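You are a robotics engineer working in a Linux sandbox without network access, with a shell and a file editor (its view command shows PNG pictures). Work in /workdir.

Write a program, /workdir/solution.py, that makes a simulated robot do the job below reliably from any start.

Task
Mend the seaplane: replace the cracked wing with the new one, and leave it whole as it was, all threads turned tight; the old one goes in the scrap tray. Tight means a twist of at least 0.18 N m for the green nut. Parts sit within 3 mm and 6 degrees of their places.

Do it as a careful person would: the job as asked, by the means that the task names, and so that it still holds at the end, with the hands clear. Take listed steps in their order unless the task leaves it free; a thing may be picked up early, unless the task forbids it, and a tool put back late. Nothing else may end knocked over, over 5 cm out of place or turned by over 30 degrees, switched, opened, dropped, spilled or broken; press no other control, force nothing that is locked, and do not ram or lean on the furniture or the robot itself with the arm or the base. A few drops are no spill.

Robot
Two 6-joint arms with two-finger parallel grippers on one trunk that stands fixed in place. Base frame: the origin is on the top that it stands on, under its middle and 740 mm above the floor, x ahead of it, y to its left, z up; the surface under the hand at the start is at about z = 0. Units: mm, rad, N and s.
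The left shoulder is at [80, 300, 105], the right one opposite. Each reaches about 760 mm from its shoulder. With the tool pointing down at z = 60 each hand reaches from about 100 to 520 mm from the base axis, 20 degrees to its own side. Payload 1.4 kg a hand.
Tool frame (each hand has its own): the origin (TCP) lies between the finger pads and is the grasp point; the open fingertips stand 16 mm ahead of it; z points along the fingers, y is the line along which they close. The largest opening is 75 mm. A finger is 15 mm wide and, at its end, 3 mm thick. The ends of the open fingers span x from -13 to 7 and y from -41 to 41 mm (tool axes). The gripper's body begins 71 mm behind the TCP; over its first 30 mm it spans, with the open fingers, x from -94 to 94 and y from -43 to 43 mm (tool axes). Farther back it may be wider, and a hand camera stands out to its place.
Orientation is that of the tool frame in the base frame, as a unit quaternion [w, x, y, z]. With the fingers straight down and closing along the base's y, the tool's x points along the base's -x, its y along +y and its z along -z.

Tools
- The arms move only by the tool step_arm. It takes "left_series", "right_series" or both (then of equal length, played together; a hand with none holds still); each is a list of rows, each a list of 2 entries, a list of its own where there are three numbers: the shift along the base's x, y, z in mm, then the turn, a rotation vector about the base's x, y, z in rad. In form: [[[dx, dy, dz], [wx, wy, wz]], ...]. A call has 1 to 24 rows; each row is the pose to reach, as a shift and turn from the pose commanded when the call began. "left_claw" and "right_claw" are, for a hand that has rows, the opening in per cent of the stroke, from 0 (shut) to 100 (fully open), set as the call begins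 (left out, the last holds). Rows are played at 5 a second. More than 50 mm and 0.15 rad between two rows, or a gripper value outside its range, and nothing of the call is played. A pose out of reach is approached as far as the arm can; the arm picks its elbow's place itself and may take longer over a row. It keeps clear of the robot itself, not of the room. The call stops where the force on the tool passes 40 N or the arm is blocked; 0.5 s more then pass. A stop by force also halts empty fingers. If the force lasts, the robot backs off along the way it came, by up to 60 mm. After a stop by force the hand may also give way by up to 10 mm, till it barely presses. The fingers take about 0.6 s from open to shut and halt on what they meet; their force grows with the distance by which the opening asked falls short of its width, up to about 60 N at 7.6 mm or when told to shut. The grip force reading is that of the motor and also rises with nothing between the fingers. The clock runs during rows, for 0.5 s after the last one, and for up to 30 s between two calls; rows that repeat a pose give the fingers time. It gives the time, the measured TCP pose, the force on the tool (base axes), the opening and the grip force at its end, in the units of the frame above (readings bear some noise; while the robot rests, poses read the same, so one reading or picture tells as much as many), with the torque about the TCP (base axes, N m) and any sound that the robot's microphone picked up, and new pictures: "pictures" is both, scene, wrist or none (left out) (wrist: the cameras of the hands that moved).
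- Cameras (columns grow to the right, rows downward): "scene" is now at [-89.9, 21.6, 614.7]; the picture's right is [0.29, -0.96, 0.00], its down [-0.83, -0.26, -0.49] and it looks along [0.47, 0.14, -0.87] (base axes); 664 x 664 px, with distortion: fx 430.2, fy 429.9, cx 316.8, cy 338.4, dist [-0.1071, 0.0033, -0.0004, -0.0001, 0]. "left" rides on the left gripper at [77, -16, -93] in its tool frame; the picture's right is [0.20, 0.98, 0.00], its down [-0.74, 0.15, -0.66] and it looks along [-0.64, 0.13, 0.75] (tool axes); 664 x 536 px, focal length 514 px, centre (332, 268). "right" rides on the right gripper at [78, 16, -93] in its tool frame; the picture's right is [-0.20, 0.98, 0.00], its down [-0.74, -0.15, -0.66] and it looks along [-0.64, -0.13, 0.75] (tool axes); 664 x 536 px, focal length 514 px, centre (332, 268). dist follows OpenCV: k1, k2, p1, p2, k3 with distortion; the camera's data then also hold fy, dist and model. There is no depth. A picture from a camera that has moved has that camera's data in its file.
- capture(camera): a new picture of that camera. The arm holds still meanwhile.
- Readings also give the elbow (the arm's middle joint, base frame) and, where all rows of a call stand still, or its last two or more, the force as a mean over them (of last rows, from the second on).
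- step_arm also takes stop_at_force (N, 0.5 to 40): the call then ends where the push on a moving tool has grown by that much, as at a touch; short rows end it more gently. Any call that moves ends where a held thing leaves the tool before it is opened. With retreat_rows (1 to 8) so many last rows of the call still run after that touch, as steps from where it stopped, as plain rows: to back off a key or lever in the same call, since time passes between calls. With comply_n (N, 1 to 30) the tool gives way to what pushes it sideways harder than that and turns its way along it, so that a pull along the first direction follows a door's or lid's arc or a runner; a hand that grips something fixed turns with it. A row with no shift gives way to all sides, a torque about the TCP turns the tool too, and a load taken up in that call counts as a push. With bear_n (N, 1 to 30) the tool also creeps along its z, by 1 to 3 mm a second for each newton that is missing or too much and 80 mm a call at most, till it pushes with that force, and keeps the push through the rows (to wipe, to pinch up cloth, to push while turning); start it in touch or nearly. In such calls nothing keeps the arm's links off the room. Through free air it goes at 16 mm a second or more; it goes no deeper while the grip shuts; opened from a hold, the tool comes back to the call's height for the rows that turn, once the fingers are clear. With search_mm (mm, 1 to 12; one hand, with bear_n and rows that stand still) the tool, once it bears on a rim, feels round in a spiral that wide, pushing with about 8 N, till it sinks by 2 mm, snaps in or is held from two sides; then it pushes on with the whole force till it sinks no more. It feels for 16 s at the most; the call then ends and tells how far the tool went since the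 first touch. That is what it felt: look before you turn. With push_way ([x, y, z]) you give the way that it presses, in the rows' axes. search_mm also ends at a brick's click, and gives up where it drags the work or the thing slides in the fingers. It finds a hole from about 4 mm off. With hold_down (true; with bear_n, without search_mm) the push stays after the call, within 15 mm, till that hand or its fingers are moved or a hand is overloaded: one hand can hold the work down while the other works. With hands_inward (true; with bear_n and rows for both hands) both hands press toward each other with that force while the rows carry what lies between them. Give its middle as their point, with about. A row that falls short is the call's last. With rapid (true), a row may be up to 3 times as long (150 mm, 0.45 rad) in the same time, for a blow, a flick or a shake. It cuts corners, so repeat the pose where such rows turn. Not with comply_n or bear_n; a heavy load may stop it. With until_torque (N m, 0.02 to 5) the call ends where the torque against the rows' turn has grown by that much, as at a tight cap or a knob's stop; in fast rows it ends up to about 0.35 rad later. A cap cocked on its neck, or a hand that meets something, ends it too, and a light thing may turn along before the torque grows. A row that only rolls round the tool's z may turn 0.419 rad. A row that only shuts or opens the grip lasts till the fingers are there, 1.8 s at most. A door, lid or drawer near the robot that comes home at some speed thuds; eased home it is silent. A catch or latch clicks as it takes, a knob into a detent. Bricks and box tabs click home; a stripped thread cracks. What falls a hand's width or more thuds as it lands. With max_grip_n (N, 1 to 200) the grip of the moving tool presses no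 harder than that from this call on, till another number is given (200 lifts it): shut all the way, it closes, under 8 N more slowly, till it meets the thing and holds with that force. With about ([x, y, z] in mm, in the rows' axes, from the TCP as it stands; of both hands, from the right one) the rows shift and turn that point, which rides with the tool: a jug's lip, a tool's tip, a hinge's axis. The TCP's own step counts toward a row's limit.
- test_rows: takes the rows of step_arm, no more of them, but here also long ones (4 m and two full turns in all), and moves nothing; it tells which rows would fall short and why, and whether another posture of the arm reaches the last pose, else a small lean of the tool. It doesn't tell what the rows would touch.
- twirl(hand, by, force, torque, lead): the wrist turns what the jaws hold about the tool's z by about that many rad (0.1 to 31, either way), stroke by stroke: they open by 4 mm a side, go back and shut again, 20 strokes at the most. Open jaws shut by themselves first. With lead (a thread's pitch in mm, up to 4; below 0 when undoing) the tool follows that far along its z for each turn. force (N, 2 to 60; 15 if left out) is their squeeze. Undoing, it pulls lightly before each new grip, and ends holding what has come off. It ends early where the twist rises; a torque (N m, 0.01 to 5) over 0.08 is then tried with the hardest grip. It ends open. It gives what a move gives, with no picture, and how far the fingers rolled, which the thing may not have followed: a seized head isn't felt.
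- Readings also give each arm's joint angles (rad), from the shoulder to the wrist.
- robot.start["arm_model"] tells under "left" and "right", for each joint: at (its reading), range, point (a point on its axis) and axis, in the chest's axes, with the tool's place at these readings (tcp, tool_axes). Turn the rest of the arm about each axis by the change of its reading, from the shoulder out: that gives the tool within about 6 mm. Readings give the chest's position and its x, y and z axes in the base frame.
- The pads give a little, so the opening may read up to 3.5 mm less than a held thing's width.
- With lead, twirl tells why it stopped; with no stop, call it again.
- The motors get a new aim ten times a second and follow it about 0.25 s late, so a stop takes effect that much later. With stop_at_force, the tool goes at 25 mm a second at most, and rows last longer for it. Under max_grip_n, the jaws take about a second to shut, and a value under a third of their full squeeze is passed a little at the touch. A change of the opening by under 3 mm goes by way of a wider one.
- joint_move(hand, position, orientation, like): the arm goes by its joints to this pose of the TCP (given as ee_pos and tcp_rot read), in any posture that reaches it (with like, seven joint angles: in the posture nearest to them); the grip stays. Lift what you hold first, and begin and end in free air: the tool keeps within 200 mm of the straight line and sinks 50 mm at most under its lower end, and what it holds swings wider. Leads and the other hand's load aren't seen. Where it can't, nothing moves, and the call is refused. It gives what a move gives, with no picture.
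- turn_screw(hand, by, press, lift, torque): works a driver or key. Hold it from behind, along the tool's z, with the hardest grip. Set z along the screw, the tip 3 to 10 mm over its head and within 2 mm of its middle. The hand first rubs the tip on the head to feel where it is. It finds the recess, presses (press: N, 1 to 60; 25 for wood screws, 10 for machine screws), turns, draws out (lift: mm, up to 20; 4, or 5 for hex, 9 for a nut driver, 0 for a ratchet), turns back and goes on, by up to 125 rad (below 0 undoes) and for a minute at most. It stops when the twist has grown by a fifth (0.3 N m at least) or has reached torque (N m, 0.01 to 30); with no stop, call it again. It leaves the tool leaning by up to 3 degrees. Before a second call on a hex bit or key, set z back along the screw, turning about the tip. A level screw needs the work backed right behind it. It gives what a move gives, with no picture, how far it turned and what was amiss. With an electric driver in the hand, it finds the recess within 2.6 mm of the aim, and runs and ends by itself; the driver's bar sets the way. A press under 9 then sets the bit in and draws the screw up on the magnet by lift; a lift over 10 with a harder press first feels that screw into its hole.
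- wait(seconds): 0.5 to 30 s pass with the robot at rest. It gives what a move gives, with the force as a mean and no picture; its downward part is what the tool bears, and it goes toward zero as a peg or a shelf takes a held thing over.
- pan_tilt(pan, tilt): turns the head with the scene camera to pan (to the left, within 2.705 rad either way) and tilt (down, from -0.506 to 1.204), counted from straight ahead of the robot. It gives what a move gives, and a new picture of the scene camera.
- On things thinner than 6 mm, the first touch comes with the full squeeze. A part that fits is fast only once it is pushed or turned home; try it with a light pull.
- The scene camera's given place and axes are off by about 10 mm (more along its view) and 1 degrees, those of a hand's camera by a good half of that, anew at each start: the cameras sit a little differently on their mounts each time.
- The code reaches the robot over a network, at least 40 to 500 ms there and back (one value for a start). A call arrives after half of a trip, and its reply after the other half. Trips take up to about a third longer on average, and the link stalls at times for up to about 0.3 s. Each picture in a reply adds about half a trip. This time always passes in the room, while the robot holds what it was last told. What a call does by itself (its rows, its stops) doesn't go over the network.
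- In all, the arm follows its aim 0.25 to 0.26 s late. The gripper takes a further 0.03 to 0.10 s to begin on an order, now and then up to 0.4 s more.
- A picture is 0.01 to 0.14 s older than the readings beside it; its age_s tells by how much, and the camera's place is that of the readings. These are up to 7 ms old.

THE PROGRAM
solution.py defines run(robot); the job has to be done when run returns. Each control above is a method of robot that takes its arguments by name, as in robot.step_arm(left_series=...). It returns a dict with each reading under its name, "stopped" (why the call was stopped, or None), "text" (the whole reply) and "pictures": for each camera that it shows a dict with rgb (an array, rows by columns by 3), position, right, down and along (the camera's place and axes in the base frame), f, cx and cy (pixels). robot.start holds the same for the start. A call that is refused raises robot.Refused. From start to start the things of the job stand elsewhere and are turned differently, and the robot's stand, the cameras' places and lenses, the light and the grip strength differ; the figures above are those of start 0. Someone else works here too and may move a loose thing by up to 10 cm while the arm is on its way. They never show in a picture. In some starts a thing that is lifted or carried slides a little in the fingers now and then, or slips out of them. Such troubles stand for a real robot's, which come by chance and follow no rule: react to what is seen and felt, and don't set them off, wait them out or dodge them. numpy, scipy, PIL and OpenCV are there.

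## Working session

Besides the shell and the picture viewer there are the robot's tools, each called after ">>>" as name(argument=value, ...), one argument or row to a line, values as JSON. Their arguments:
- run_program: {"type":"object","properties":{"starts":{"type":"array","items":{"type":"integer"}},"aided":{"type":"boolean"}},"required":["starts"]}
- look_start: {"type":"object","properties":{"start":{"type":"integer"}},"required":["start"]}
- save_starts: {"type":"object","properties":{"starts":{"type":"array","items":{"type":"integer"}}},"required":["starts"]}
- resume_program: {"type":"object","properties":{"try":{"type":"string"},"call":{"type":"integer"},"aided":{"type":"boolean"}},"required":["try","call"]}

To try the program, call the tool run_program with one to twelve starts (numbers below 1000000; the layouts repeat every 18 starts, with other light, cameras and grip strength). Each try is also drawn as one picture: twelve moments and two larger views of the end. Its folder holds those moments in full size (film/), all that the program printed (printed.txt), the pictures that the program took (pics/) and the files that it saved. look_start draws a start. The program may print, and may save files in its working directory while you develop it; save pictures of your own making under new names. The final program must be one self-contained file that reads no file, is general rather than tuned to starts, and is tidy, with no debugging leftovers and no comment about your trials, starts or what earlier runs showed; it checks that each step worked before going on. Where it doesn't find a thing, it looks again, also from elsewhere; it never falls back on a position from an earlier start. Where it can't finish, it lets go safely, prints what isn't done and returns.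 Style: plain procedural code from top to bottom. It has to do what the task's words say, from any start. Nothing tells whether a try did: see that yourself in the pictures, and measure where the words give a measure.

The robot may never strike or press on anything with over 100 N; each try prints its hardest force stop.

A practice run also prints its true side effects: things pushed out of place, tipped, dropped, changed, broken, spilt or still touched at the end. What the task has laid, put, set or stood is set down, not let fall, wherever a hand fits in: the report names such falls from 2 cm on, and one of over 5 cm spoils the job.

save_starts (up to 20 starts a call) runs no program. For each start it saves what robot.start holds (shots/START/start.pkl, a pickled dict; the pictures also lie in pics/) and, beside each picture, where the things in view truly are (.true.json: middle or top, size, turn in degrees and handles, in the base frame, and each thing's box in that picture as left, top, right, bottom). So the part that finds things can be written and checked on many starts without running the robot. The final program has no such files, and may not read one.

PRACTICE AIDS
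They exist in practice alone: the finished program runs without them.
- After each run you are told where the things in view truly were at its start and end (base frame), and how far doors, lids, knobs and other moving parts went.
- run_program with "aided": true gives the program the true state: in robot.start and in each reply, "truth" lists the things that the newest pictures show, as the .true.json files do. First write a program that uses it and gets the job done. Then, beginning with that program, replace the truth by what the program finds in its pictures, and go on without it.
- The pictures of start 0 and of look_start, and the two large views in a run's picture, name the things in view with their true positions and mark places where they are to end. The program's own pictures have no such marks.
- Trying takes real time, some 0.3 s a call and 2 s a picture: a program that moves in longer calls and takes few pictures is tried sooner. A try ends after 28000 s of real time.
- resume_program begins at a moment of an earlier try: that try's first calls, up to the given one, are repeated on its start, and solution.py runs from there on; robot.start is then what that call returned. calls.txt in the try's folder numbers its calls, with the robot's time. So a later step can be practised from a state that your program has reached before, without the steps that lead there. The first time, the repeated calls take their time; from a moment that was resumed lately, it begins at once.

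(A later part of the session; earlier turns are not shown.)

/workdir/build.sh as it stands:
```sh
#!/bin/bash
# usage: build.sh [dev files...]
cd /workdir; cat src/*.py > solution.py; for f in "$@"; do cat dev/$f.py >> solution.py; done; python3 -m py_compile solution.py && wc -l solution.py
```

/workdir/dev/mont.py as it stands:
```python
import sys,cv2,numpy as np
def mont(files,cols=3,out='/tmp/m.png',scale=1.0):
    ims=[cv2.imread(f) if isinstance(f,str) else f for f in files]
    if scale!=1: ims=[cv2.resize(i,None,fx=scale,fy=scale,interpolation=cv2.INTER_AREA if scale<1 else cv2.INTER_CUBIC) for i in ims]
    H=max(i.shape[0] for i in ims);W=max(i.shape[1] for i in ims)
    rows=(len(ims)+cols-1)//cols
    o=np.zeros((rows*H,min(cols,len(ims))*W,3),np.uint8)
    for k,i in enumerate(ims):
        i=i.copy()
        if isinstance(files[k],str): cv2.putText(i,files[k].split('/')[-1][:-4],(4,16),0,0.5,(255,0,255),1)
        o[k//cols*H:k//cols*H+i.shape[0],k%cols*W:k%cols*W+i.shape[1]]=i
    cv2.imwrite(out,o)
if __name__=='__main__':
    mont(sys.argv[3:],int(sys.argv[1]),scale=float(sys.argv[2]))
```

>>> run_program(
  starts=[313,318,319,320,321,322,323,324,325,330,332,334],
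  aided=true,
)

```text
start 313: the program ran to its end; ended at 1539 s after 761 calls; force stops 0; side effects: none; picture: runs/039_start313/film.png
truly, at the start (base frame, mm): seaplane body middle [349.0, 31.0, 70.0], turned -63.0 degrees; new wing middle [294.0, 267.0, 19.0], turned -14.0 degrees; cabin block middle [319.0, 16.0, 100.0], turned -63.0 degrees; yellow wing middle [319.0, 16.0, 123.0], turned -63.0 degrees; green nut middle [304.0, 46.0, 136.0], turned -63.0 degrees; green nut middle [334.0, -13.0, 136.0], turned -63.0 degrees; cracked wing middle [319.0, 16.0, 77.0], turned -63.0 degrees; scrap top [355.0, -170.0, 4.0], turned -90.0 degrees; wing rest middle [294.0, 267.0, 7.0], turned -104.0 degrees; scrap tray middle [355.0, -170.0, 14.0], turned -90.0 degrees; seaplane leaflet middle [638.0, 88.0, 133.0], turned -89.0 degrees
truly, at the end (base frame, mm): seaplane body middle [348.0, 29.0, 70.0], turned -69.0 degrees; new wing middle [317.0, 17.0, 77.0], turned -69.0 degrees; cabin block middle [317.0, 17.0, 100.0], turned -69.0 degrees; yellow wing middle [316.0, 17.0, 123.0], turned -68.0 degrees; green nut middle [305.0, 48.0, 136.0], turned 50.0 degrees; green nut middle [329.0, -14.0, 136.0], turned -26.0 degrees; cracked wing middle [361.0, -165.0, 9.0], turned 0.0 degrees; scrap top [355.0, -162.0, 4.0], turned -90.0 degrees; wing rest middle [294.0, 267.0, 7.0], turned -104.0 degrees; scrap tray middle [355.0, -162.0, 14.0], turned -90.0 degrees

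start 318: the program ran to its end; ended at 1451 s after 676 calls; force stops 0; side effects: none; picture: runs/039_start318/film.png
truly, at the start (base frame, mm): seaplane body middle [197.0, 22.0, 70.0], turned -103.0 degrees; new wing middle [300.0, 247.0, 19.0], turned 9.0 degrees; cabin block middle [165.0, 29.0, 100.0], turned -103.0 degrees; yellow wing middle [165.0, 29.0, 123.0], turned -103.0 degrees; green nut middle [172.0, 62.0, 136.0], turned -103.0 degrees; green nut middle [157.0, -3.0, 136.0], turned -103.0 degrees; cracked wing middle [165.0, 29.0, 77.0], turned -103.0 degrees; scrap top [305.0, -220.0, 4.0], turned -90.0 degrees; wing rest middle [300.0, 247.0, 7.0], turned -81.0 degrees; scrap tray middle [305.0, -220.0, 14.0], turned -90.0 degrees; seaplane leaflet middle [564.0, 129.0, 133.0], turned -88.0 degrees
truly, at the end (base frame, mm): seaplane body middle [201.0, 23.0, 70.0], turned -106.0 degrees; new wing middle [170.0, 32.0, 77.0], turned -107.0 degrees; cabin block middle [169.0, 32.0, 100.0], turned -107.0 degrees; yellow wing middle [169.0, 32.0, 123.0], turned -105.0 degrees; green nut middle [179.0, 64.0, 136.0], turned -30.0 degrees; green nut middle [160.0, 0.0, 136.0], turned 47.0 degrees; cracked wing middle [311.0, -216.0, 9.0], turned -179.0 degrees; scrap top [305.0, -220.0, 4.0], turned -90.0 degrees; wing rest middle [300.0, 247.0, 7.0], turned -81.0 degrees; scrap tray middle [305.0, -220.0, 14.0], turned -90.0 degrees; seaplane leaflet middle [564.0, 129.0, 133.0], turned -88.0 degrees

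start 319: the program ran to its end; ended at 1522 s after 716 calls; force stops 0; side effects: none; picture: runs/039_start319/film.png
truly, at the start (base frame, mm): seaplane body middle [334.0, 79.0, 70.0], turned -95.0 degrees; new wing middle [271.0, 227.0, 19.0], turned 5.0 degrees; cabin block middle [301.0, 82.0, 100.0], turned -95.0 degrees; yellow wing middle [301.0, 82.0, 123.0], turned -95.0 degrees; green nut middle [304.0, 115.0, 136.0], turned -95.0 degrees; green nut middle [298.0, 50.0, 136.0], turned -95.0 degrees; cracked wing middle [301.0, 82.0, 77.0], turned -95.0 degrees; scrap top [355.0, -170.0, 4.0], turned -90.0 degrees; scrap tray middle [355.0, -170.0, 14.0], turned -90.0 degrees; wing rest middle [271.0, 227.0, 7.0], turned -85.0 degrees; seaplane leaflet middle [614.0, 165.0, 133.0], turned -98.0 degrees
truly, at the end (base frame, mm): seaplane body middle [328.0, 72.0, 70.0], turned -103.0 degrees; new wing middle [296.0, 80.0, 77.0], turned -104.0 degrees; cabin block middle [296.0, 80.0, 100.0], turned -104.0 degrees; yellow wing middle [295.0, 80.0, 123.0], turned -103.0 degrees; green nut middle [303.0, 112.0, 136.0], turned -122.0 degrees; green nut middle [288.0, 48.0, 136.0], turned -110.0 degrees; cracked wing middle [360.0, -171.0, 9.0], turned -179.0 degrees; scrap top [355.0, -169.0, 4.0], turned -90.0 degrees; wing rest middle [271.0, 227.0, 7.0], turned -85.0 degrees; scrap tray middle [355.0, -169.0, 14.0], turned -90.0 degrees

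start 320: the program ran to its end; ended at 1458 s after 727 calls; force stops 0; side effects: none; picture: runs/039_start320/film.png
truly, at the start (base frame, mm): seaplane body middle [295.0, 88.0, 70.0], turned -55.0 degrees; new wing middle [300.0, 299.0, 19.0], turned -9.0 degrees; cabin block middle [267.0, 69.0, 100.0], turned -55.0 degrees; yellow wing middle [267.0, 69.0, 123.0], turned -55.0 degrees; green nut middle [248.0, 96.0, 136.0], turned -55.0 degrees; green nut middle [286.0, 42.0, 136.0], turned -55.0 degrees; cracked wing middle [267.0, 69.0, 77.0], turned -55.0 degrees; scrap top [355.0, -170.0, 4.0], turned -90.0 degrees; wing rest middle [300.0, 299.0, 7.0], turned -99.0 degrees; scrap tray middle [355.0, -170.0, 14.0], turned -90.0 degrees; seaplane leaflet middle [651.0, 123.0, 133.0], turned -89.0 degrees
truly, at the end (base frame, mm): seaplane body middle [304.0, 82.0, 70.0], turned -69.0 degrees; new wing middle [273.0, 70.0, 77.0], turned -70.0 degrees; cabin block middle [273.0, 70.0, 100.0], turned -70.0 degrees; yellow wing middle [272.0, 70.0, 123.0], turned -69.0 degrees; green nut middle [261.0, 101.0, 136.0], turned 38.0 degrees; green nut middle [284.0, 40.0, 136.0], turned 54.0 degrees; cracked wing middle [360.0, -167.0, 9.0], turned -2.0 degrees; scrap top [354.0, -173.0, 4.0], turned -90.0 degrees; wing rest middle [300.0, 299.0, 7.0], turned -99.0 degrees; scrap tray middle [354.0, -173.0, 14.0], turned -90.0 degrees

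start 321: the program ran to its end; ended at 1452 s after 706 calls; force stops 0; side effects: none; picture: runs/039_start321/film.png
truly, at the start (base frame, mm): seaplane body middle [384.0, -106.0, 70.0], turned -101.0 degrees; new wing middle [221.0, 155.0, 19.0], turned 0.0 degrees; cabin block middle [352.0, -100.0, 100.0], turned -101.0 degrees; yellow wing middle [352.0, -100.0, 123.0], turned -101.0 degrees; green nut middle [358.0, -67.0, 136.0], turned -101.0 degrees; green nut middle [346.0, -132.0, 136.0], turned -101.0 degrees; cracked wing middle [352.0, -100.0, 77.0], turned -101.0 degrees; scrap top [355.0, -270.0, 4.0], turned -90.0 degrees; scrap tray middle [355.0, -270.0, 14.0], turned -90.0 degrees; wing rest middle [221.0, 155.0, 7.0], turned -90.0 degrees; seaplane leaflet middle [646.0, -41.0, 133.0], turned -94.0 degrees
truly, at the end (base frame, mm): seaplane body middle [378.0, -118.0, 70.0], turned -116.0 degrees; new wing middle [348.0, -102.0, 77.0], turned 64.0 degrees; cabin block middle [348.0, -103.0, 100.0], turned -117.0 degrees; yellow wing middle [348.0, -103.0, 123.0], turned -115.0 degrees; green nut middle [363.0, -73.0, 136.0], turned -52.0 degrees; green nut middle [333.0, -133.0, 136.0], turned 51.0 degrees; cracked wing middle [365.0, -271.0, 9.0], turned 179.0 degrees; scrap top [355.0, -270.0, 4.0], turned -90.0 degrees; scrap tray middle [355.0, -270.0, 14.0], turned -90.0 degrees; wing rest middle [221.0, 155.0, 7.0], turned -90.0 degrees

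start 322: the program ran to its end; ended at 1520 s after 729 calls; force stops 0; side effects: none; picture: runs/039_start322/film.png
truly, at the start (base frame, mm): seaplane body middle [339.0, 93.0, 70.0], turned -129.0 degrees; new wing middle [285.0, 331.0, 19.0], turned -20.0 degrees; cabin block middle [313.0, 114.0, 100.0], turned -129.0 degrees; yellow wing middle [313.0, 114.0, 123.0], turned -129.0 degrees; green nut middle [333.0, 140.0, 136.0], turned -129.0 degrees; green nut middle [292.0, 88.0, 136.0], turned -129.0 degrees; cracked wing middle [313.0, 114.0, 77.0], turned -129.0 degrees; scrap top [305.0, -120.0, 4.0], turned -90.0 degrees; wing rest middle [285.0, 331.0, 7.0], turned -110.0 degrees; scrap tray middle [305.0, -120.0, 14.0], turned -90.0 degrees; seaplane leaflet middle [602.0, 63.0, 133.0], turned -89.0 degrees
truly, at the end (base frame, mm): seaplane body middle [342.0, 91.0, 70.0], turned -135.0 degrees; new wing middle [318.0, 114.0, 77.0], turned 44.0 degrees; cabin block middle [318.0, 115.0, 100.0], turned -135.0 degrees; yellow wing middle [318.0, 115.0, 123.0], turned -134.0 degrees; green nut middle [342.0, 138.0, 136.0], turned 3.0 degrees; green nut middle [295.0, 91.0, 136.0], turned 16.0 degrees; cracked wing middle [311.0, -120.0, 9.0], turned -180.0 degrees; scrap top [305.0, -120.0, 4.0], turned -90.0 degrees; wing rest middle [285.0, 332.0, 7.0], turned -110.0 degrees; scrap tray middle [305.0, -120.0, 14.0], turned -90.0 degrees

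start 323: the program ran to its end; ended at 1698 s after 696 calls; force stops 0; side effects: none; picture: runs/039_start323/film.png
truly, at the start (base frame, mm): seaplane body middle [242.0, 20.0, 70.0], turned -126.0 degrees; new wing middle [325.0, 260.0, 19.0], turned 18.0 degrees; cabin block middle [215.0, 39.0, 100.0], turned -126.0 degrees; yellow wing middle [215.0, 39.0, 123.0], turned -126.0 degrees; green nut middle [235.0, 66.0, 136.0], turned -126.0 degrees; green nut middle [196.0, 13.0, 136.0], turned -126.0 degrees; cracked wing middle [215.0, 39.0, 77.0], turned -126.0 degrees; scrap top [355.0, -220.0, 4.0], turned -90.0 degrees; wing rest middle [325.0, 260.0, 7.0], turned -72.0 degrees; scrap tray middle [355.0, -220.0, 14.0], turned -90.0 degrees; seaplane leaflet middle [646.0, -28.0, 133.0], turned -92.0 degrees
truly, at the end (base frame, mm): seaplane body middle [237.0, 13.0, 70.0], turned -136.0 degrees; new wing middle [213.0, 38.0, 77.0], turned 44.0 degrees; cabin block middle [213.0, 38.0, 100.0], turned -136.0 degrees; yellow wing middle [214.0, 38.0, 123.0], turned -135.0 degrees; green nut middle [237.0, 60.0, 136.0], turned 8.0 degrees; green nut middle [190.0, 14.0, 136.0], turned -71.0 degrees; cracked wing middle [363.0, -217.0, 9.0], turned -180.0 degrees; scrap top [355.0, -220.0, 4.0], turned -90.0 degrees; wing rest middle [325.0, 260.0, 7.0], turned -72.0 degrees; scrap tray middle [355.0, -220.0, 14.0], turned -90.0 degrees

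start 324: the program ran to its end; ended at 1425 s after 683 calls; force stops 0; side effects: none; picture: runs/039_start324/film.png
truly, at the start (base frame, mm): seaplane body middle [259.0, 82.0, 70.0], turned -70.0 degrees; new wing middle [385.0, 329.0, 19.0], turned 33.0 degrees; cabin block middle [228.0, 71.0, 100.0], turned -70.0 degrees; yellow wing middle [228.0, 71.0, 123.0], turned -70.0 degrees; green nut middle [217.0, 102.0, 136.0], turned -70.0 degrees; green nut middle [239.0, 40.0, 136.0], turned -70.0 degrees; cracked wing middle [228.0, 71.0, 77.0], turned -70.0 degrees; scrap top [355.0, -120.0, 4.0], turned -90.0 degrees; wing rest middle [385.0, 329.0, 7.0], turned -57.0 degrees; scrap tray middle [355.0, -120.0, 14.0], turned -90.0 degrees; seaplane leaflet middle [645.0, 175.0, 133.0], turned -87.0 degrees
truly, at the end (base frame, mm): seaplane body middle [261.0, 74.0, 70.0], turned -83.0 degrees; new wing middle [228.0, 70.0, 77.0], turned -83.0 degrees; cabin block middle [228.0, 71.0, 100.0], turned -83.0 degrees; yellow wing middle [228.0, 70.0, 123.0], turned -83.0 degrees; green nut middle [224.0, 103.0, 136.0], turned -154.0 degrees; green nut middle [232.0, 38.0, 136.0], turned 149.0 degrees; cracked wing middle [355.0, -119.0, 9.0], turned 0.0 degrees; scrap top [355.0, -120.0, 4.0], turned -90.0 degrees; wing rest middle [385.0, 329.0, 7.0], turned -57.0 degrees; scrap tray middle [355.0, -120.0, 14.0], turned -90.0 degrees

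start 325: the program ran to its end; ended at 1723 s after 706 calls; force stops 0; side effects: none; picture: runs/039_start325/film.png
truly, at the start (base frame, mm): seaplane body middle [213.0, -7.0, 70.0], turned -91.0 degrees; new wing middle [233.0, 191.0, 19.0], turned 5.0 degrees; cabin block middle [180.0, -6.0, 100.0], turned -91.0 degrees; yellow wing middle [180.0, -6.0, 123.0], turned -91.0 degrees; green nut middle [181.0, 27.0, 136.0], turned -91.0 degrees; green nut middle [179.0, -39.0, 136.0], turned -91.0 degrees; cracked wing middle [180.0, -6.0, 77.0], turned -91.0 degrees; scrap top [355.0, -220.0, 4.0], turned -90.0 degrees; scrap tray middle [355.0, -220.0, 14.0], turned -90.0 degrees; wing rest middle [233.0, 191.0, 7.0], turned -85.0 degrees; seaplane leaflet middle [663.0, -27.0, 133.0], turned -90.0 degrees
truly, at the end (base frame, mm): seaplane body middle [214.0, -18.0, 70.0], turned -103.0 degrees; new wing middle [182.0, -10.0, 77.0], turned -103.0 degrees; cabin block middle [182.0, -11.0, 100.0], turned -103.0 degrees; yellow wing middle [181.0, -11.0, 123.0], turned -102.0 degrees; green nut middle [189.0, 21.0, 136.0], turned 68.0 degrees; green nut middle [174.0, -43.0, 136.0], turned -38.0 degrees; cracked wing middle [362.0, -217.0, 9.0], turned 180.0 degrees; scrap top [355.0, -220.0, 4.0], turned -90.0 degrees; scrap tray middle [355.0, -220.0, 14.0], turned -90.0 degrees; wing rest middle [233.0, 191.0, 7.0], turned -85.0 degrees

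start 330: the program ran to its end; ended at 1680 s after 737 calls; force stops 0; side effects: none; picture: runs/039_start330/film.png
truly, at the start (base frame, mm): seaplane body middle [251.0, 22.0, 70.0], turned -93.0 degrees; new wing middle [248.0, 197.0, 19.0], turned -21.0 degrees; cabin block middle [217.0, 24.0, 100.0], turned -93.0 degrees; yellow wing middle [217.0, 24.0, 123.0], turned -93.0 degrees; green nut middle [219.0, 57.0, 136.0], turned -93.0 degrees; green nut middle [215.0, -9.0, 136.0], turned -93.0 degrees; cracked wing middle [217.0, 24.0, 77.0], turned -93.0 degrees; scrap top [355.0, -270.0, 4.0], turned -90.0 degrees; scrap tray middle [355.0, -270.0, 14.0], turned -90.0 degrees; wing rest middle [248.0, 197.0, 7.0], turned -111.0 degrees; seaplane leaflet middle [642.0, -26.0, 133.0], turned -89.0 degrees
truly, at the end (base frame, mm): seaplane body middle [249.0, 17.0, 70.0], turned -106.0 degrees; new wing middle [217.0, 26.0, 77.0], turned -107.0 degrees; cabin block middle [217.0, 26.0, 100.0], turned -106.0 degrees; yellow wing middle [217.0, 27.0, 123.0], turned -105.0 degrees; green nut middle [226.0, 58.0, 136.0], turned -6.0 degrees; green nut middle [208.0, -5.0, 136.0], turned -81.0 degrees; cracked wing middle [364.0, -267.0, 9.0], turned 179.0 degrees; scrap top [355.0, -270.0, 4.0], turned -90.0 degrees; scrap tray middle [355.0, -270.0, 14.0], turned -90.0 degrees; wing rest middle [248.0, 197.0, 7.0], turned -111.0 degrees

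start 332: the program ran to its end; ended at 1672 s after 735 calls; force stops 0; side effects: none; picture: runs/039_start332/film.png
truly, at the start (base frame, mm): seaplane body middle [279.0, -62.0, 70.0], turned -116.0 degrees; new wing middle [223.0, 144.0, 19.0], turned 6.0 degrees; cabin block middle [249.0, -47.0, 100.0], turned -116.0 degrees; yellow wing middle [249.0, -47.0, 123.0], turned -116.0 degrees; green nut middle [264.0, -18.0, 136.0], turned -116.0 degrees; green nut middle [234.0, -77.0, 136.0], turned -116.0 degrees; cracked wing middle [249.0, -47.0, 77.0], turned -116.0 degrees; scrap top [355.0, -270.0, 4.0], turned -90.0 degrees; scrap tray middle [355.0, -270.0, 14.0], turned -90.0 degrees; wing rest middle [223.0, 144.0, 7.0], turned -84.0 degrees; seaplane leaflet middle [615.0, 67.0, 133.0], turned -82.0 degrees
truly, at the end (base frame, mm): seaplane body middle [265.0, -73.0, 70.0], turned -132.0 degrees; new wing middle [240.0, -51.0, 77.0], turned -132.0 degrees; cabin block middle [240.0, -51.0, 100.0], turned -132.0 degrees; yellow wing middle [239.0, -51.0, 123.0], turned -132.0 degrees; green nut middle [262.0, -26.0, 136.0], turned -103.0 degrees; green nut middle [218.0, -76.0, 136.0], turned 53.0 degrees; cracked wing middle [360.0, -270.0, 9.0], turned 179.0 degrees; scrap top [355.0, -271.0, 4.0], turned -90.0 degrees; scrap tray middle [355.0, -271.0, 14.0], turned -90.0 degrees; wing rest middle [223.0, 144.0, 7.0], turned -84.0 degrees

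start 334: the program ran to its end; ended at 1405 s after 691 calls; force stops 0; side effects: none; picture: runs/039_start334/film.png
truly, at the start (base frame, mm): seaplane body middle [210.0, 30.0, 70.0], turned -93.0 degrees; new wing middle [326.0, 206.0, 19.0], turned -18.0 degrees; cabin block middle [177.0, 32.0, 100.0], turned -93.0 degrees; yellow wing middle [177.0, 32.0, 123.0], turned -93.0 degrees; green nut middle [179.0, 65.0, 136.0], turned -93.0 degrees; green nut middle [175.0, -1.0, 136.0], turned -93.0 degrees; cracked wing middle [177.0, 32.0, 77.0], turned -93.0 degrees; scrap top [355.0, -270.0, 4.0], turned -90.0 degrees; scrap tray middle [355.0, -270.0, 14.0], turned -90.0 degrees; wing rest middle [326.0, 206.0, 7.0], turned -108.0 degrees; seaplane leaflet middle [604.0, 52.0, 133.0], turned -95.0 degrees
truly, at the end (base frame, mm): seaplane body middle [209.0, 28.0, 70.0], turned -96.0 degrees; new wing middle [177.0, 32.0, 77.0], turned -96.0 degrees; cabin block middle [177.0, 32.0, 100.0], turned -96.0 degrees; yellow wing middle [177.0, 32.0, 123.0], turned -96.0 degrees; green nut middle [180.0, 65.0, 136.0], turned 49.0 degrees; green nut middle [172.0, -1.0, 136.0], turned 128.0 degrees; cracked wing middle [361.0, -266.0, 9.0], turned 180.0 degrees; scrap top [355.0, -264.0, 4.0], turned -90.0 degrees; scrap tray middle [355.0, -264.0, 14.0], turned -90.0 degrees; wing rest middle [326.0, 206.0, 7.0], turned -108.0 degrees
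```

```bash
cd /workdir; cp -r src dev/src_039; for r in runs/039_*; do echo "$r raised $(grep -c RAISED $r/log.txt) recover $(grep -c -E '\] +recover' $r/log.txt) hangs $(grep -c 'plane_hangs = True' $r/log.txt) start_thread $(grep -E ' start_thread' $r/log.txt | grep -vc RAISED) lifts $(grep -E ' lift_free' $r/log.txt | grep -vc RAISED) notes $(grep -c '!!' $r/log.txt) $(cat $r/printed.txt | head -1 | cut -c1-60)"; done; python3 dev/lifts.py 39 | sed 's/np.int64//g'; grep -h '!!' runs/039_*/log.txt | sed -E 's/^\[[0-9]+\] +//; s/[0-9.]+/N/g' | cut -c1-140 | sort | uniq -c | sort -rn | head
```

```text
runs/039_start313 raised 0 recover 0 hangs 0 start_thread 2 lifts 15 notes 0 
runs/039_start318 raised 0 recover 0 hangs 0 start_thread 2 lifts 14 notes 0 
runs/039_start319 raised 0 recover 0 hangs 0 start_thread 2 lifts 14 notes 0 
runs/039_start320 raised 0 recover 0 hangs 0 start_thread 2 lifts 13 notes 0 
runs/039_start321 raised 0 recover 0 hangs 0 start_thread 2 lifts 14 notes 0 
runs/039_start322 raised 0 recover 0 hangs 0 start_thread 2 lifts 14 notes 0 
runs/039_start323 raised 0 recover 0 hangs 0 start_thread 2 lifts 14 notes 0 
runs/039_start324 raised 0 recover 0 hangs 0 start_thread 2 lifts 15 notes 0 
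runs/039_start325 raised 0 recover 0 hangs 0 start_thread 2 lifts 14 notes 0 
runs/039_start330 raised 6 recover 2 hangs 0 start_thread 2 lifts 15 notes 2 
runs/039_start332 raised 0 recover 0 hangs 0 start_thread 2 lifts 14 notes 0 
runs/039_start334 raised 0 recover 0 hangs 0 start_thread 2 lifts 14 notes 0 
('cabin', 'stud') 12 [((-3), 4), ((-2), 5), ((-1), 3)]
('cabin', 'table') 12 [((-6), 1), ((-5), 1), ((-4), 1), ((-3), 2), ((-2), 4), ((-1), 3)]
('cracked wing', 'stud') 12 [((-5), 2), ((-4), 1), ((-3), 6), ((-2), 3)]
('cracked wing', 'table') 1 [((-5), 1)]
('new wing', 'table') 12 [((-6), 1), ((-4), 1), ((-3), 2), ((-2), 5), ((-1), 3)]
('nut', 'stud') 72 [((-12), 1), ((-11), 1), ((-9), 12), ((-8), 23), ((-7), 9), ((-6), 2), ((-4), 1), ((-3), 1), ((-2), 4), ((-1), 7), ((0), 8), ((1), 3)]
('nut', 'table') 25 [((-3), 2), ((-2), 5), ((-1), 10), ((0), 6), ((1), 2)]
('yellow wing', 'stud') 12 [((-2), 4), ((-1), 6), ((0), 2)]
('yellow wing', 'table') 12 [((-4), 1), ((-3), 4), ((-2), 5), ((-1), 1), ((0), 1)]
24
[[ 7.5000e+01  6.2000e-01 -1.1000e+00 -1.5000e+00 -1.0000e-01 -1.0000e-01
  -3.0000e-01]
 [ 8.1440e+01  6.3000e-01 -9.6000e-01 -1.3600e+00 -1.0000e-01 -1.0000e-01
  -3.0000e-01]
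 [ 1.1220e+02  6.6000e-01 -4.7000e-01 -6.4000e-01 -7.0000e-02  0.0000e+00
  -2.0000e-01]
 [ 2.1400e+02  8.4000e-01  4.0000e-01  1.5000e-01  2.0000e-01  0.0000e+00
  -0.0000e+00]
 [ 2.8610e+02  9.0000e-01  1.1000e+00  1.0400e+00  6.0000e-01  1.7000e-01
   2.0000e-01]
 [ 3.2348e+02  9.3000e-01  1.6900e+00  2.0000e+00  7.0000e-01  2.0000e-01
   3.5000e-01]
 [ 3.2900e+02  9.3000e-01  2.2000e+00  2.6000e+00  7.0000e-01  2.0000e-01
   4.0000e-01]]
      1 !! step_arm stopped in row N (right hand): the held thing left the tool; the commanded pose is now the measured one | stopped in row N (righ
      1 !! step_arm stopped in row N (left hand): the held thing left the tool; the commanded pose is now the measured one | stopped in row N (left 
```

```bash
cd /workdir && for r in runs/039_*; do echo -n "${r:9} "; grep -E "twist_on_nut|=====.*tighten|===== 1[56]" $r/log.txt | awk '/=====/{if(b!="")printf "[%s %s] ",a,b; a="";b=""} /twist_on_nut/{for(i=1;i<=NF;i++) if($i=="twist_on_nut"){a=b; b=$(i+2)}} END{print ""}'; done
```

```text
start313 [0.62 0.51] [0.70 0.42] 
start318 [0.52 0.46] [0.33 0.47] 
start319 [0.35 0.41] [0.43 0.58] 
start320 [0.57 0.43] [0.55 0.54] 
start321 [0.40 0.38] [0.42 0.41] 
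start322 [0.52 0.31] [0.44 0.41] 
start323 [0.36 0.49] [0.35 0.41] 
start324 [0.52 0.48] [0.43 0.44] 
start325 [0.34 0.46] [0.50 0.45] 
start330 [0.35 0.41] [0.48 0.38] 
start332 [0.32 0.40] [0.46 0.49] 
start334 [0.38 0.40] [0.36 0.41] 
```

```bash
cd /workdir && ./build.sh && python3 dev/unused.py && grep -c -i -E "truth|hook|pickle" solution.py; awk 'length>120' solution.py | wc -l; diff dev/solution_035.py solution.py; md5sum solution.py
```

```text
2258 solution.py
unused []
undefined set()
triple blanks 0 section heads ['\n\n\n', '\n\n\n', '\n\n\n', '\n\n\n', '\n\n\n', '\n\n\n', '\n\n\n', '\n\n\n', '\n\n\n']
0
0
588a589,594
> def sag(hand, weight):
>     """By how much the tool, where it is now, sinks under this weight."""
>     a = job.arm[hand].angles
>     return (tool_pose(hand, a) - tool_pose(hand, a + give(hand, a, (0, 0, -weight))))[2, 3]
> 
> 
1304a1311
> HEAVY = 3.6  # N; more than any one part and the joints' friction, less than the whole plane
1556,1558c1563,1567
<     """Whether a new picture shows the plane drawn up from the table."""
<     plane = sight_plane(hand_view(hand), 5, 0.03)
<     return plane is not None and (tilt_of(plane.pose) > 1.5 * DEG or plane.pose[2, 3] > 3)
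---
>     """Whether a lifted nut has drawn the plane up: by a new picture or, if that shows too little, by the arm's sag."""
>     plane = sight_plane(hand_view(hand), 8, 0.04)
>     if plane is None:
>         return where(hand)[2, 3] < aimed(hand)[2, 3] - 4
>     return apply(plane.pose, [(-STUD_X, 0, 0), (STUD_X, 0, 0)])[:, 2].max() > 5
1565a1575,1576
>     threaded = name in NUTS and pose[2, 3] > SEATED - 3
>     slack = 5.5 if threaded else max(5.5, sag(hand, HEAVY))
1567,1568c1578,1579
<         glide(hand, raised(hand, start, height), 4.0 if name in on_plane else 8.0, touching=True)
<         if where(hand)[2, 3] < start[2, 3] + height - 5.5:
---
>         glide(hand, raised(hand, start, height), 4.0 if threaded or name in on_plane else 8.0, touching=True)
>         if where(hand)[2, 3] < start[2, 3] + height - slack:
1571c1582
<         if name not in NUTS or pose[2, 3] < SEATED - 3 or not plane_hangs(hand):
---
>         if not (threaded and plane_hangs(hand)):
1908a1920
> TEST_LIFT = 21.0  # a nut is drawn up so far to tell whether the thread holds it
2045,2046c2057
<         if job.pose[name][2, 3] > FREE - 1.1 and lift_free(hand, name, 9):
<             back_off(hand, 12)
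---
>         if job.pose[name][2, 3] > FREE - 1.1 and lift_free(hand, name, TEST_LIFT):
2068,2070c2079
<         T = where(hand)
<         glide(hand, up(T, 5), 2.0, touching=True)
<         if where(hand)[2, 3] < T[2, 3] + 2.5:
---
>         if not lift_free(hand, name, TEST_LIFT):
2074d2082
<         back_off(hand, 10)
3e4309a0ef4a0bcad45880729dfbdcf4  solution.py
```

>>> run_program(
  starts=[400,401,402,403,404,405,406,407,408],
  aided=false,
)

```text
start 400: the program ran to its end; ended at 785 s after 358 calls; force stops 0; side effects: none; picture: runs/040_start400/film.png
truly, at the start (base frame, mm): seaplane body middle [233.0, -64.0, 70.0], turned -126.0 degrees; new wing middle [189.0, 152.0, 19.0], turned 7.0 degrees; cabin block middle [206.0, -45.0, 100.0], turned -126.0 degrees; yellow wing middle [206.0, -45.0, 123.0], turned -126.0 degrees; green nut middle [226.0, -18.0, 136.0], turned -126.0 degrees; green nut middle [187.0, -71.0, 136.0], turned -126.0 degrees; cracked wing middle [206.0, -45.0, 77.0], turned -126.0 degrees; scrap top [305.0, -320.0, 4.0], turned -90.0 degrees; scrap tray middle [305.0, -320.0, 14.0], turned -90.0 degrees; wing rest middle [189.0, 152.0, 7.0], turned -83.0 degrees; seaplane leaflet middle [606.0, -68.0, 133.0], turned -89.0 degrees
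truly, at the end (base frame, mm): seaplane body middle [232.0, -66.0, 70.0], turned -120.0 degrees; new wing middle [189.0, 152.0, 19.0], turned 7.0 degrees; cabin block middle [415.0, -503.0, 18.0], turned -148.0 degrees; yellow wing middle [275.0, -478.0, 5.0], turned -151.0 degrees; green nut middle [416.0, -165.0, 8.0], turned 149.0 degrees; green nut middle [213.0, -421.0, 8.0], turned -151.0 degrees; cracked wing middle [232.0, -329.0, 24.0], turned -179.0 degrees; scrap top [305.0, -320.0, 4.0], turned -90.0 degrees; scrap tray middle [305.0, -320.0, 14.0], turned -90.0 degrees; wing rest middle [189.0, 152.0, 7.0], turned -83.0 degrees
Stopped: there is no free spot for the cracked wing. Not done: lay the cracked wing in the scrap tray; have all parts at hand; put on the new wing; put on the cabin; put on the yellow wing; screw on the first nut; screw on the second nut; turn the seaplane back; tighten the first nut; tighten the second nut; set the seaplane straight; check the nuts; fold the arms away.

start 401: the program ran to its end; ended at 1557 s after 745 calls; force stops 0; side effects: none; picture: runs/040_start401/film.png
truly, at the start (base frame, mm): seaplane body middle [333.0, -14.0, 70.0], turned -112.0 degrees; new wing middle [229.0, 175.0, 19.0], turned 2.0 degrees; cabin block middle [302.0, -1.0, 100.0], turned -112.0 degrees; yellow wing middle [302.0, -1.0, 123.0], turned -112.0 degrees; green nut middle [315.0, 29.0, 136.0], turned -112.0 degrees; green nut middle [290.0, -32.0, 136.0], turned -112.0 degrees; cracked wing middle [302.0, -1.0, 77.0], turned -112.0 degrees; scrap top [355.0, -270.0, 4.0], turned -90.0 degrees; scrap tray middle [355.0, -270.0, 14.0], turned -90.0 degrees; wing rest middle [229.0, 175.0, 7.0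], turned -88.0 degrees; seaplane leaflet middle [625.0, 29.0, 133.0], turned -88.0 degrees
truly, at the end (base frame, mm): seaplane body middle [334.0, -16.0, 70.0], turned -117.0 degrees; new wing middle [305.0, -1.0, 77.0], turned -117.0 degrees; cabin block middle [304.0, -1.0, 100.0], turned -117.0 degrees; yellow wing middle [304.0, -1.0, 123.0], turned -116.0 degrees; green nut middle [319.0, 28.0, 136.0], turned 42.0 degrees; green nut middle [290.0, -31.0, 136.0], turned -7.0 degrees; cracked wing middle [362.0, -268.0, 9.0], turned -180.0 degrees; scrap top [355.0, -270.0, 4.0], turned -90.0 degrees; scrap tray middle [355.0, -270.0, 14.0], turned -90.0 degrees; wing rest middle [229.0, 175.0, 7.0], turned -88.0 degrees
The seaplane is mended: the new wing is on, both nuts are tight, the cracked wing is in the tray.

start 402: the program ran to its end; ended at 376 s after 73 calls; force stops 0; side effects: none; picture: runs/040_start402/film.png
truly, at the start (base frame, mm): seaplane body middle [251.0, 22.0, 70.0], turned -93.0 degrees; new wing middle [248.0, 197.0, 19.0], turned -21.0 degrees; cabin block middle [217.0, 24.0, 100.0], turned -93.0 degrees; yellow wing middle [217.0, 24.0, 123.0], turned -93.0 degrees; green nut middle [219.0, 57.0, 136.0], turned -93.0 degrees; green nut middle [215.0, -9.0, 136.0], turned -93.0 degrees; cracked wing middle [217.0, 24.0, 77.0], turned -93.0 degrees; scrap top [355.0, -270.0, 4.0], turned -90.0 degrees; scrap tray middle [355.0, -270.0, 14.0], turned -90.0 degrees; wing rest middle [248.0, 197.0, 7.0], turned -111.0 degrees; seaplane leaflet middle [642.0, -26.0, 133.0], turned -89.0 degrees
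truly, at the end (base frame, mm): seaplane body middle [251.0, 22.0, 70.0], turned -93.0 degrees; new wing middle [248.0, 197.0, 19.0], turned -21.0 degrees; cabin block middle [217.0, 24.0, 100.0], turned -93.0 degrees; yellow wing middle [217.0, 24.0, 123.0], turned -93.0 degrees; green nut middle [219.0, 57.0, 136.0], turned -93.0 degrees; green nut middle [215.0, -9.0, 136.0], turned -93.0 degrees; cracked wing middle [217.0, 24.0, 77.0], turned -93.0 degrees; scrap top [355.0, -270.0, 4.0], turned -90.0 degrees; scrap tray middle [355.0, -270.0, 14.0], turned -90.0 degrees; wing rest middle [248.0, 197.0, 7.0], turned -111.0 degrees
Stopped: the hands could not get a good look at the seaplane. Not done: find the things; take off the first nut; take off the second nut; take off the yellow wing; take off the cabin; lay the cracked wing in the scrap tray; have all parts at hand; put on the new wing; put on the cabin; put on the yellow wing; screw on the first nut; screw on the second nut; turn the seaplane back; tighten the first nut; tighten the second nut; set the seaplane straight; check the nuts; fold the arms away.

start 403: the program ran to its end; ended at 1489 s after 774 calls; force stops 0; side effects: none; picture: runs/040_start403/film.png
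truly, at the start (base frame, mm): seaplane body middle [349.0, 31.0, 70.0], turned -63.0 degrees; new wing middle [294.0, 267.0, 19.0], turned -14.0 degrees; cabin block middle [319.0, 16.0, 100.0], turned -63.0 degrees; yellow wing middle [319.0, 16.0, 123.0], turned -63.0 degrees; green nut middle [304.0, 46.0, 136.0], turned -63.0 degrees; green nut middle [334.0, -13.0, 136.0], turned -63.0 degrees; cracked wing middle [319.0, 16.0, 77.0], turned -63.0 degrees; scrap top [355.0, -170.0, 4.0], turned -90.0 degrees; wing rest middle [294.0, 267.0, 7.0], turned -104.0 degrees; scrap tray middle [355.0, -170.0, 14.0], turned -90.0 degrees; seaplane leaflet middle [638.0, 88.0, 133.0], turned -89.0 degrees
truly, at the end (base frame, mm): seaplane body middle [350.0, 26.0, 70.0], turned -72.0 degrees; new wing middle [318.0, 16.0, 77.0], turned -72.0 degrees; cabin block middle [318.0, 15.0, 100.0], turned -72.0 degrees; yellow wing middle [318.0, 15.0, 123.0], turned -71.0 degrees; green nut middle [308.0, 47.0, 136.0], turned 42.0 degrees; green nut middle [329.0, -16.0, 136.0], turned -13.0 degrees; cracked wing middle [360.0, -172.0, 9.0], turned -1.0 degrees; scrap top [355.0, -170.0, 4.0], turned -90.0 degrees; wing rest middle [294.0, 267.0, 7.0], turned -104.0 degrees; scrap tray middle [355.0, -170.0, 14.0], turned -90.0 degrees
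The seaplane is mended: the new wing is on, both nuts are tight, the cracked wing is in the tray.

start 404: the program ran to its end; ended at 1415 s after 723 calls; force stops 0; side effects: none; picture: runs/040_start404/film.png
truly, at the start (base frame, mm): seaplane body middle [279.0, -62.0, 70.0], turned -116.0 degrees; new wing middle [223.0, 144.0, 19.0], turned 6.0 degrees; cabin block middle [249.0, -47.0, 100.0], turned -116.0 degrees; yellow wing middle [249.0, -47.0, 123.0], turned -116.0 degrees; green nut middle [264.0, -18.0, 136.0], turned -116.0 degrees; green nut middle [234.0, -77.0, 136.0], turned -116.0 degrees; cracked wing middle [249.0, -47.0, 77.0], turned -116.0 degrees; scrap top [355.0, -270.0, 4.0], turned -90.0 degrees; scrap tray middle [355.0, -270.0, 14.0], turned -90.0 degrees; wing rest middle [223.0, 144.0, 7.0], turned -84.0 degrees; seaplane leaflet middle [615.0, 67.0, 133.0], turned -82.0 degrees
truly, at the end (base frame, mm): seaplane body middle [267.0, -70.0, 70.0], turned -125.0 degrees; new wing middle [240.0, -50.0, 77.0], turned -126.0 degrees; cabin block middle [240.0, -51.0, 100.0], turned -126.0 degrees; yellow wing middle [240.0, -51.0, 123.0], turned -124.0 degrees; green nut middle [259.0, -24.0, 136.0], turned -101.0 degrees; green nut middle [221.0, -78.0, 136.0], turned 70.0 degrees; cracked wing middle [362.0, -270.0, 9.0], turned 179.0 degrees; scrap top [355.0, -270.0, 4.0], turned -90.0 degrees; scrap tray middle [355.0, -270.0, 14.0], turned -90.0 degrees; wing rest middle [223.0, 144.0, 7.0], turned -84.0 degrees
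The seaplane is mended: the new wing is on, both nuts are tight, the cracked wing is in the tray.

start 405: the program ran to its end; ended at 1532 s after 736 calls; force stops 0; side effects: none; picture: runs/040_start405/film.png
truly, at the start (base frame, mm): seaplane body middle [285.0, 0.0, 70.0], turned -76.0 degrees; new wing middle [325.0, 165.0, 19.0], turned 8.0 degrees; cabin block middle [253.0, -8.0, 100.0], turned -76.0 degrees; yellow wing middle [253.0, -8.0, 123.0], turned -76.0 degrees; green nut middle [245.0, 24.0, 136.0], turned -76.0 degrees; green nut middle [261.0, -40.0, 136.0], turned -76.0 degrees; cracked wing middle [253.0, -8.0, 77.0], turned -76.0 degrees; scrap top [355.0, -270.0, 4.0], turned -90.0 degrees; scrap tray middle [355.0, -270.0, 14.0], turned -90.0 degrees; wing rest middle [325.0, 165.0, 7.0], turned -82.0 degrees; seaplane leaflet middle [637.0, -55.0, 133.0], turned -90.0 degrees
truly, at the end (base frame, mm): seaplane body middle [290.0, -3.0, 70.0], turned -86.0 degrees; new wing middle [256.0, -5.0, 77.0], turned -87.0 degrees; cabin block middle [257.0, -5.0, 100.0], turned -87.0 degrees; yellow wing middle [256.0, -5.0, 123.0], turned -86.0 degrees; green nut middle [254.0, 28.0, 136.0], turned -43.0 degrees; green nut middle [259.0, -38.0, 136.0], turned 39.0 degrees; cracked wing middle [367.0, -267.0, 9.0], turned 0.0 degrees; scrap top [355.0, -270.0, 4.0], turned -90.0 degrees; scrap tray middle [355.0, -270.0, 14.0], turned -90.0 degrees; wing rest middle [325.0, 165.0, 7.0], turned -82.0 degrees
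The seaplane is mended: the new wing is on, both nuts are tight, the cracked wing is in the tray.

start 406: the program ran to its end; ended at 1385 s after 682 calls; force stops 0; side effects: none; picture: runs/040_start406/film.png
truly, at the start (base frame, mm): seaplane body middle [210.0, 30.0, 70.0], turned -93.0 degrees; new wing middle [326.0, 206.0, 19.0], turned -18.0 degrees; cabin block middle [177.0, 32.0, 100.0], turned -93.0 degrees; yellow wing middle [177.0, 32.0, 123.0], turned -93.0 degrees; green nut middle [179.0, 65.0, 136.0], turned -93.0 degrees; green nut middle [175.0, -1.0, 136.0], turned -93.0 degrees; cracked wing middle [177.0, 32.0, 77.0], turned -93.0 degrees; scrap top [355.0, -270.0, 4.0], turned -90.0 degrees; scrap tray middle [355.0, -270.0, 14.0], turned -90.0 degrees; wing rest middle [326.0, 206.0, 7.0], turned -108.0 degrees; seaplane leaflet middle [604.0, 52.0, 133.0], turned -95.0 degrees
truly, at the end (base frame, mm): seaplane body middle [212.0, 22.0, 70.0], turned -100.0 degrees; new wing middle [179.0, 28.0, 77.0], turned -100.0 degrees; cabin block middle [179.0, 27.0, 100.0], turned -100.0 degrees; yellow wing middle [179.0, 28.0, 123.0], turned -99.0 degrees; green nut middle [185.0, 60.0, 136.0], turned -26.0 degrees; green nut middle [173.0, -5.0, 136.0], turned 127.0 degrees; cracked wing middle [364.0, -270.0, 9.0], turned 180.0 degrees; scrap top [355.0, -270.0, 4.0], turned -90.0 degrees; scrap tray middle [355.0, -270.0, 14.0], turned -90.0 degrees; wing rest middle [326.0, 206.0, 7.0], turned -108.0 degrees
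The seaplane is mended: the new wing is on, both nuts are tight, the cracked wing is in the tray.

start 407: the program ran to its end; ended at 1500 s after 661 calls; force stops 0; side effects: none; picture: runs/040_start407/film.png
truly, at the start (base frame, mm): seaplane body middle [197.0, 64.0, 70.0], turned -93.0 degrees; new wing middle [376.0, 278.0, 19.0], turned -7.0 degrees; cabin block middle [164.0, 66.0, 100.0], turned -93.0 degrees; yellow wing middle [164.0, 66.0, 123.0], turned -93.0 degrees; green nut middle [166.0, 99.0, 136.0], turned -93.0 degrees; green nut middle [162.0, 33.0, 136.0], turned -93.0 degrees; cracked wing middle [164.0, 66.0, 77.0], turned -93.0 degrees; scrap top [355.0, -170.0, 4.0], turned -90.0 degrees; wing rest middle [376.0, 278.0, 7.0], turned -97.0 degrees; scrap tray middle [355.0, -170.0, 14.0], turned -90.0 degrees; seaplane leaflet middle [637.0, 100.0, 133.0], turned -92.0 degrees
truly, at the end (base frame, mm): seaplane body middle [190.0, 58.0, 70.0], turned -105.0 degrees; new wing middle [158.0, 66.0, 77.0], turned -106.0 degrees; cabin block middle [158.0, 67.0, 100.0], turned -106.0 degrees; yellow wing middle [158.0, 66.0, 123.0], turned -106.0 degrees; green nut middle [166.0, 99.0, 136.0], turned 36.0 degrees; green nut middle [149.0, 35.0, 136.0], turned 61.0 degrees; cracked wing middle [355.0, -172.0, 9.0], turned -179.0 degrees; scrap top [355.0, -173.0, 4.0], turned -90.0 degrees; wing rest middle [376.0, 278.0, 7.0], turned -97.0 degrees; scrap tray middle [355.0, -173.0, 14.0], turned -90.0 degrees
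The seaplane is mended: the new wing is on, both nuts are tight, the cracked wing is in the tray.

start 408: the program ran to its end; ended at 1435 s after 672 calls; force stops 0; side effects: none; picture: runs/040_start408/film.png
truly, at the start (base frame, mm): seaplane body middle [197.0, 22.0, 70.0], turned -103.0 degrees; new wing middle [300.0, 247.0, 19.0], turned 9.0 degrees; cabin block middle [165.0, 29.0, 100.0], turned -103.0 degrees; yellow wing middle [165.0, 29.0, 123.0], turned -103.0 degrees; green nut middle [172.0, 62.0, 136.0], turned -103.0 degrees; green nut middle [157.0, -3.0, 136.0], turned -103.0 degrees; cracked wing middle [165.0, 29.0, 77.0], turned -103.0 degrees; scrap top [305.0, -220.0, 4.0], turned -90.0 degrees; wing rest middle [300.0, 247.0, 7.0], turned -81.0 degrees; scrap tray middle [305.0, -220.0, 14.0], turned -90.0 degrees; seaplane leaflet middle [564.0, 129.0, 133.0], turned -88.0 degrees
truly, at the end (base frame, mm): seaplane body middle [198.0, 12.0, 70.0], turned -122.0 degrees; new wing middle [170.0, 29.0, 77.0], turned -122.0 degrees; cabin block middle [170.0, 29.0, 100.0], turned -122.0 degrees; yellow wing middle [170.0, 29.0, 123.0], turned -122.0 degrees; green nut middle [187.0, 58.0, 136.0], turned 36.0 degrees; green nut middle [153.0, 2.0, 136.0], turned 40.0 degrees; cracked wing middle [311.0, -220.0, 9.0], turned -180.0 degrees; scrap top [305.0, -220.0, 4.0], turned -90.0 degrees; wing rest middle [300.0, 247.0, 7.0], turned -81.0 degrees; scrap tray middle [305.0, -220.0, 14.0], turned -90.0 degrees; seaplane leaflet middle [564.0, 129.0, 133.0], turned -88.0 degrees
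The seaplane is mended: the new wing is on, both nuts are tight, the cracked wing is in the tray.
```

View /workdir/runs/040_start400/film.png

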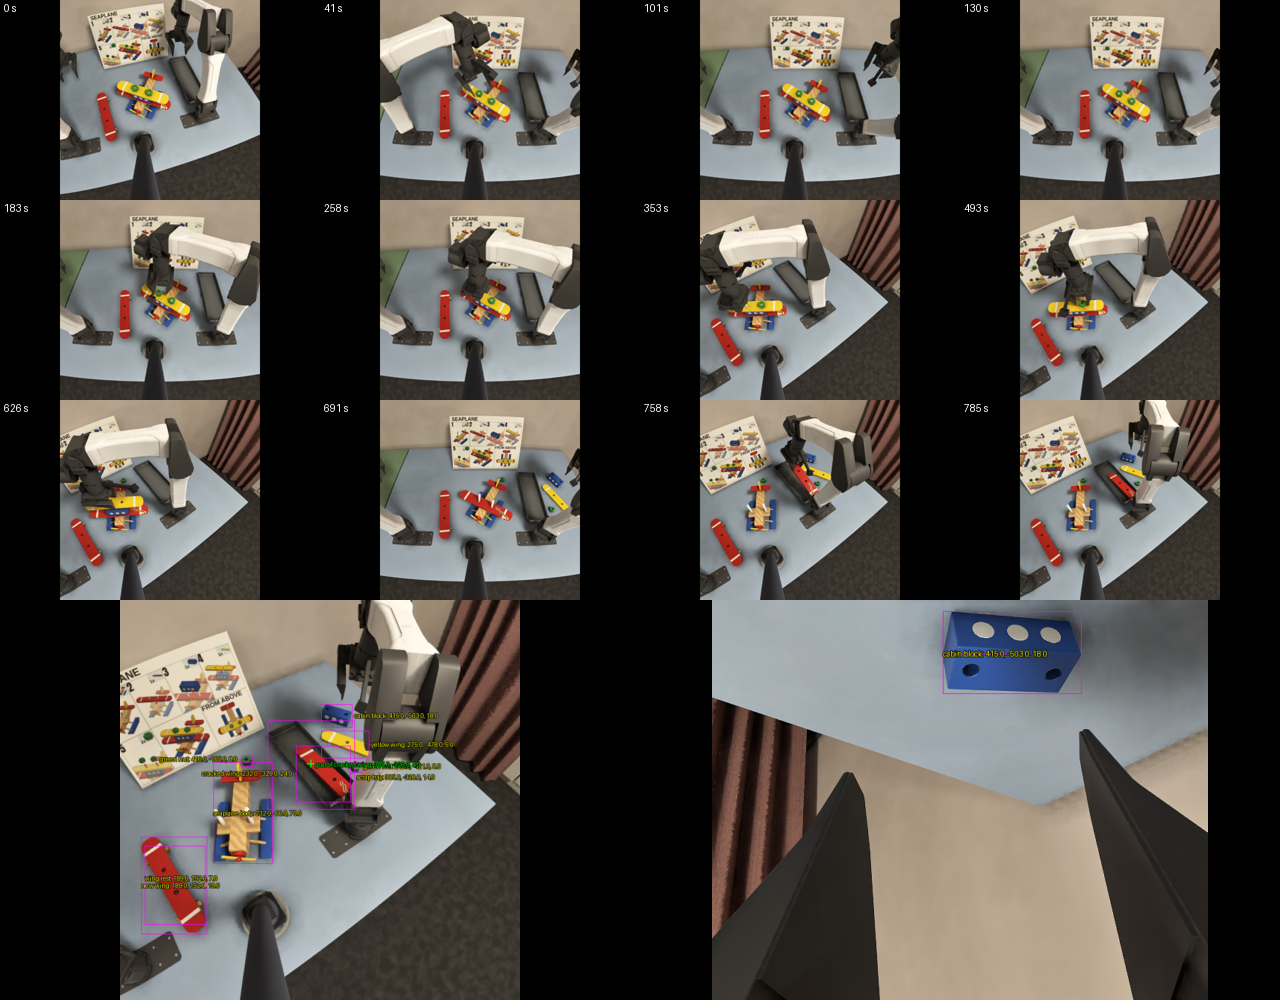

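```bash
cd /workdir; cp solution.py dev/solution_040.py; ls runs/040_start400/pics/*.png | xargs -n1 basename | tail -32 | tr '\n' ' '; echo; tail -42 runs/040_start400/calls.txt | sed 's/ s step_arm//' | tr '\n' ';'; echo; ls runs/040_start402/pics/*.png | xargs -n1 basename | tr '\n' ' '; cd runs/040_start402/pics; python3 ../../../dev/mont.py 4 0.5 $(ls *.png | sed -n '4,15p')
```

```text
230_right.png 240_right.png 249_right.png 259_right.png 268_right.png 277_right.png 286_right.png 296_right.png 306_right.png 307_scene.png 308_right.png 315_right.png 317_right.png 318_right.png 325_scene.png 327_right.png 334_right.png 336_right.png 337_right.png 348_scene.png 350_right.png 358_right.png 360_scene.png 362_right.png 363_right.png 372_right.png 375_right.png 377_right.png 379_scene.png 380_scene.png 381_scene.png 382_scene.png 
317 686.0;318 689.1;319 690.6 s pan_tilt;320 697.8;321 698.9;322 701.2;323 702.7;324 703.5;325 705.3;326 706.5;327 708.1;328 709.8;329 711.4;330 713.0;331 729.4;332 731.6;333 741.4;334 743.4;335 752.8;336 754.9;337 756.4 s pan_tilt;338 758.0 s pan_tilt;339 759.7 s pan_tilt;340 761.4 s pan_tilt;341 763.2;342 764.4;343 765.6;344 766.8;345 768.0;346 769.2;347 770.4;348 771.6;349 772.8;350 774.0;351 775.0;352 776.2;353 777.6;354 779.0;355 779.8;356 781.2;357 782.6;358 784.7;
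000_left.png 000_right.png 000_scene.png 006_scene.png 007_left.png 009_left.png 010_left.png 012_left.png 013_left.png 015_left.png 017_left.png 020_right.png 022_right.png 023_right.png 025_right.png 027_right.png 029_right.png 031_right.png 035_scene.png 036_left.png 038_left.png 039_left.png 041_left.png 042_left.png 044_left.png 046_left.png 048_right.png 050_right.png 051_right.png 052_right.png 054_right.png 055_right.png 056_right.png 059_scene.png 060_left.png 061_left.png 063_left.png 064_left.png 065_left.png 067_left.png 068_left.png 071_right.png 072_right.png 073_right.png 074_right.png 076_right.png 077_right.png 078_right.png 081_scene.png 082_left.png 083_left.png 084_left.png 086_left.png 087_left.png 088_left.png 090_left.png 092_right.png 093_right.png 094_right.png 096_right.png 097_right.png 098_right.png 099_right.png 102_scene.png 
```

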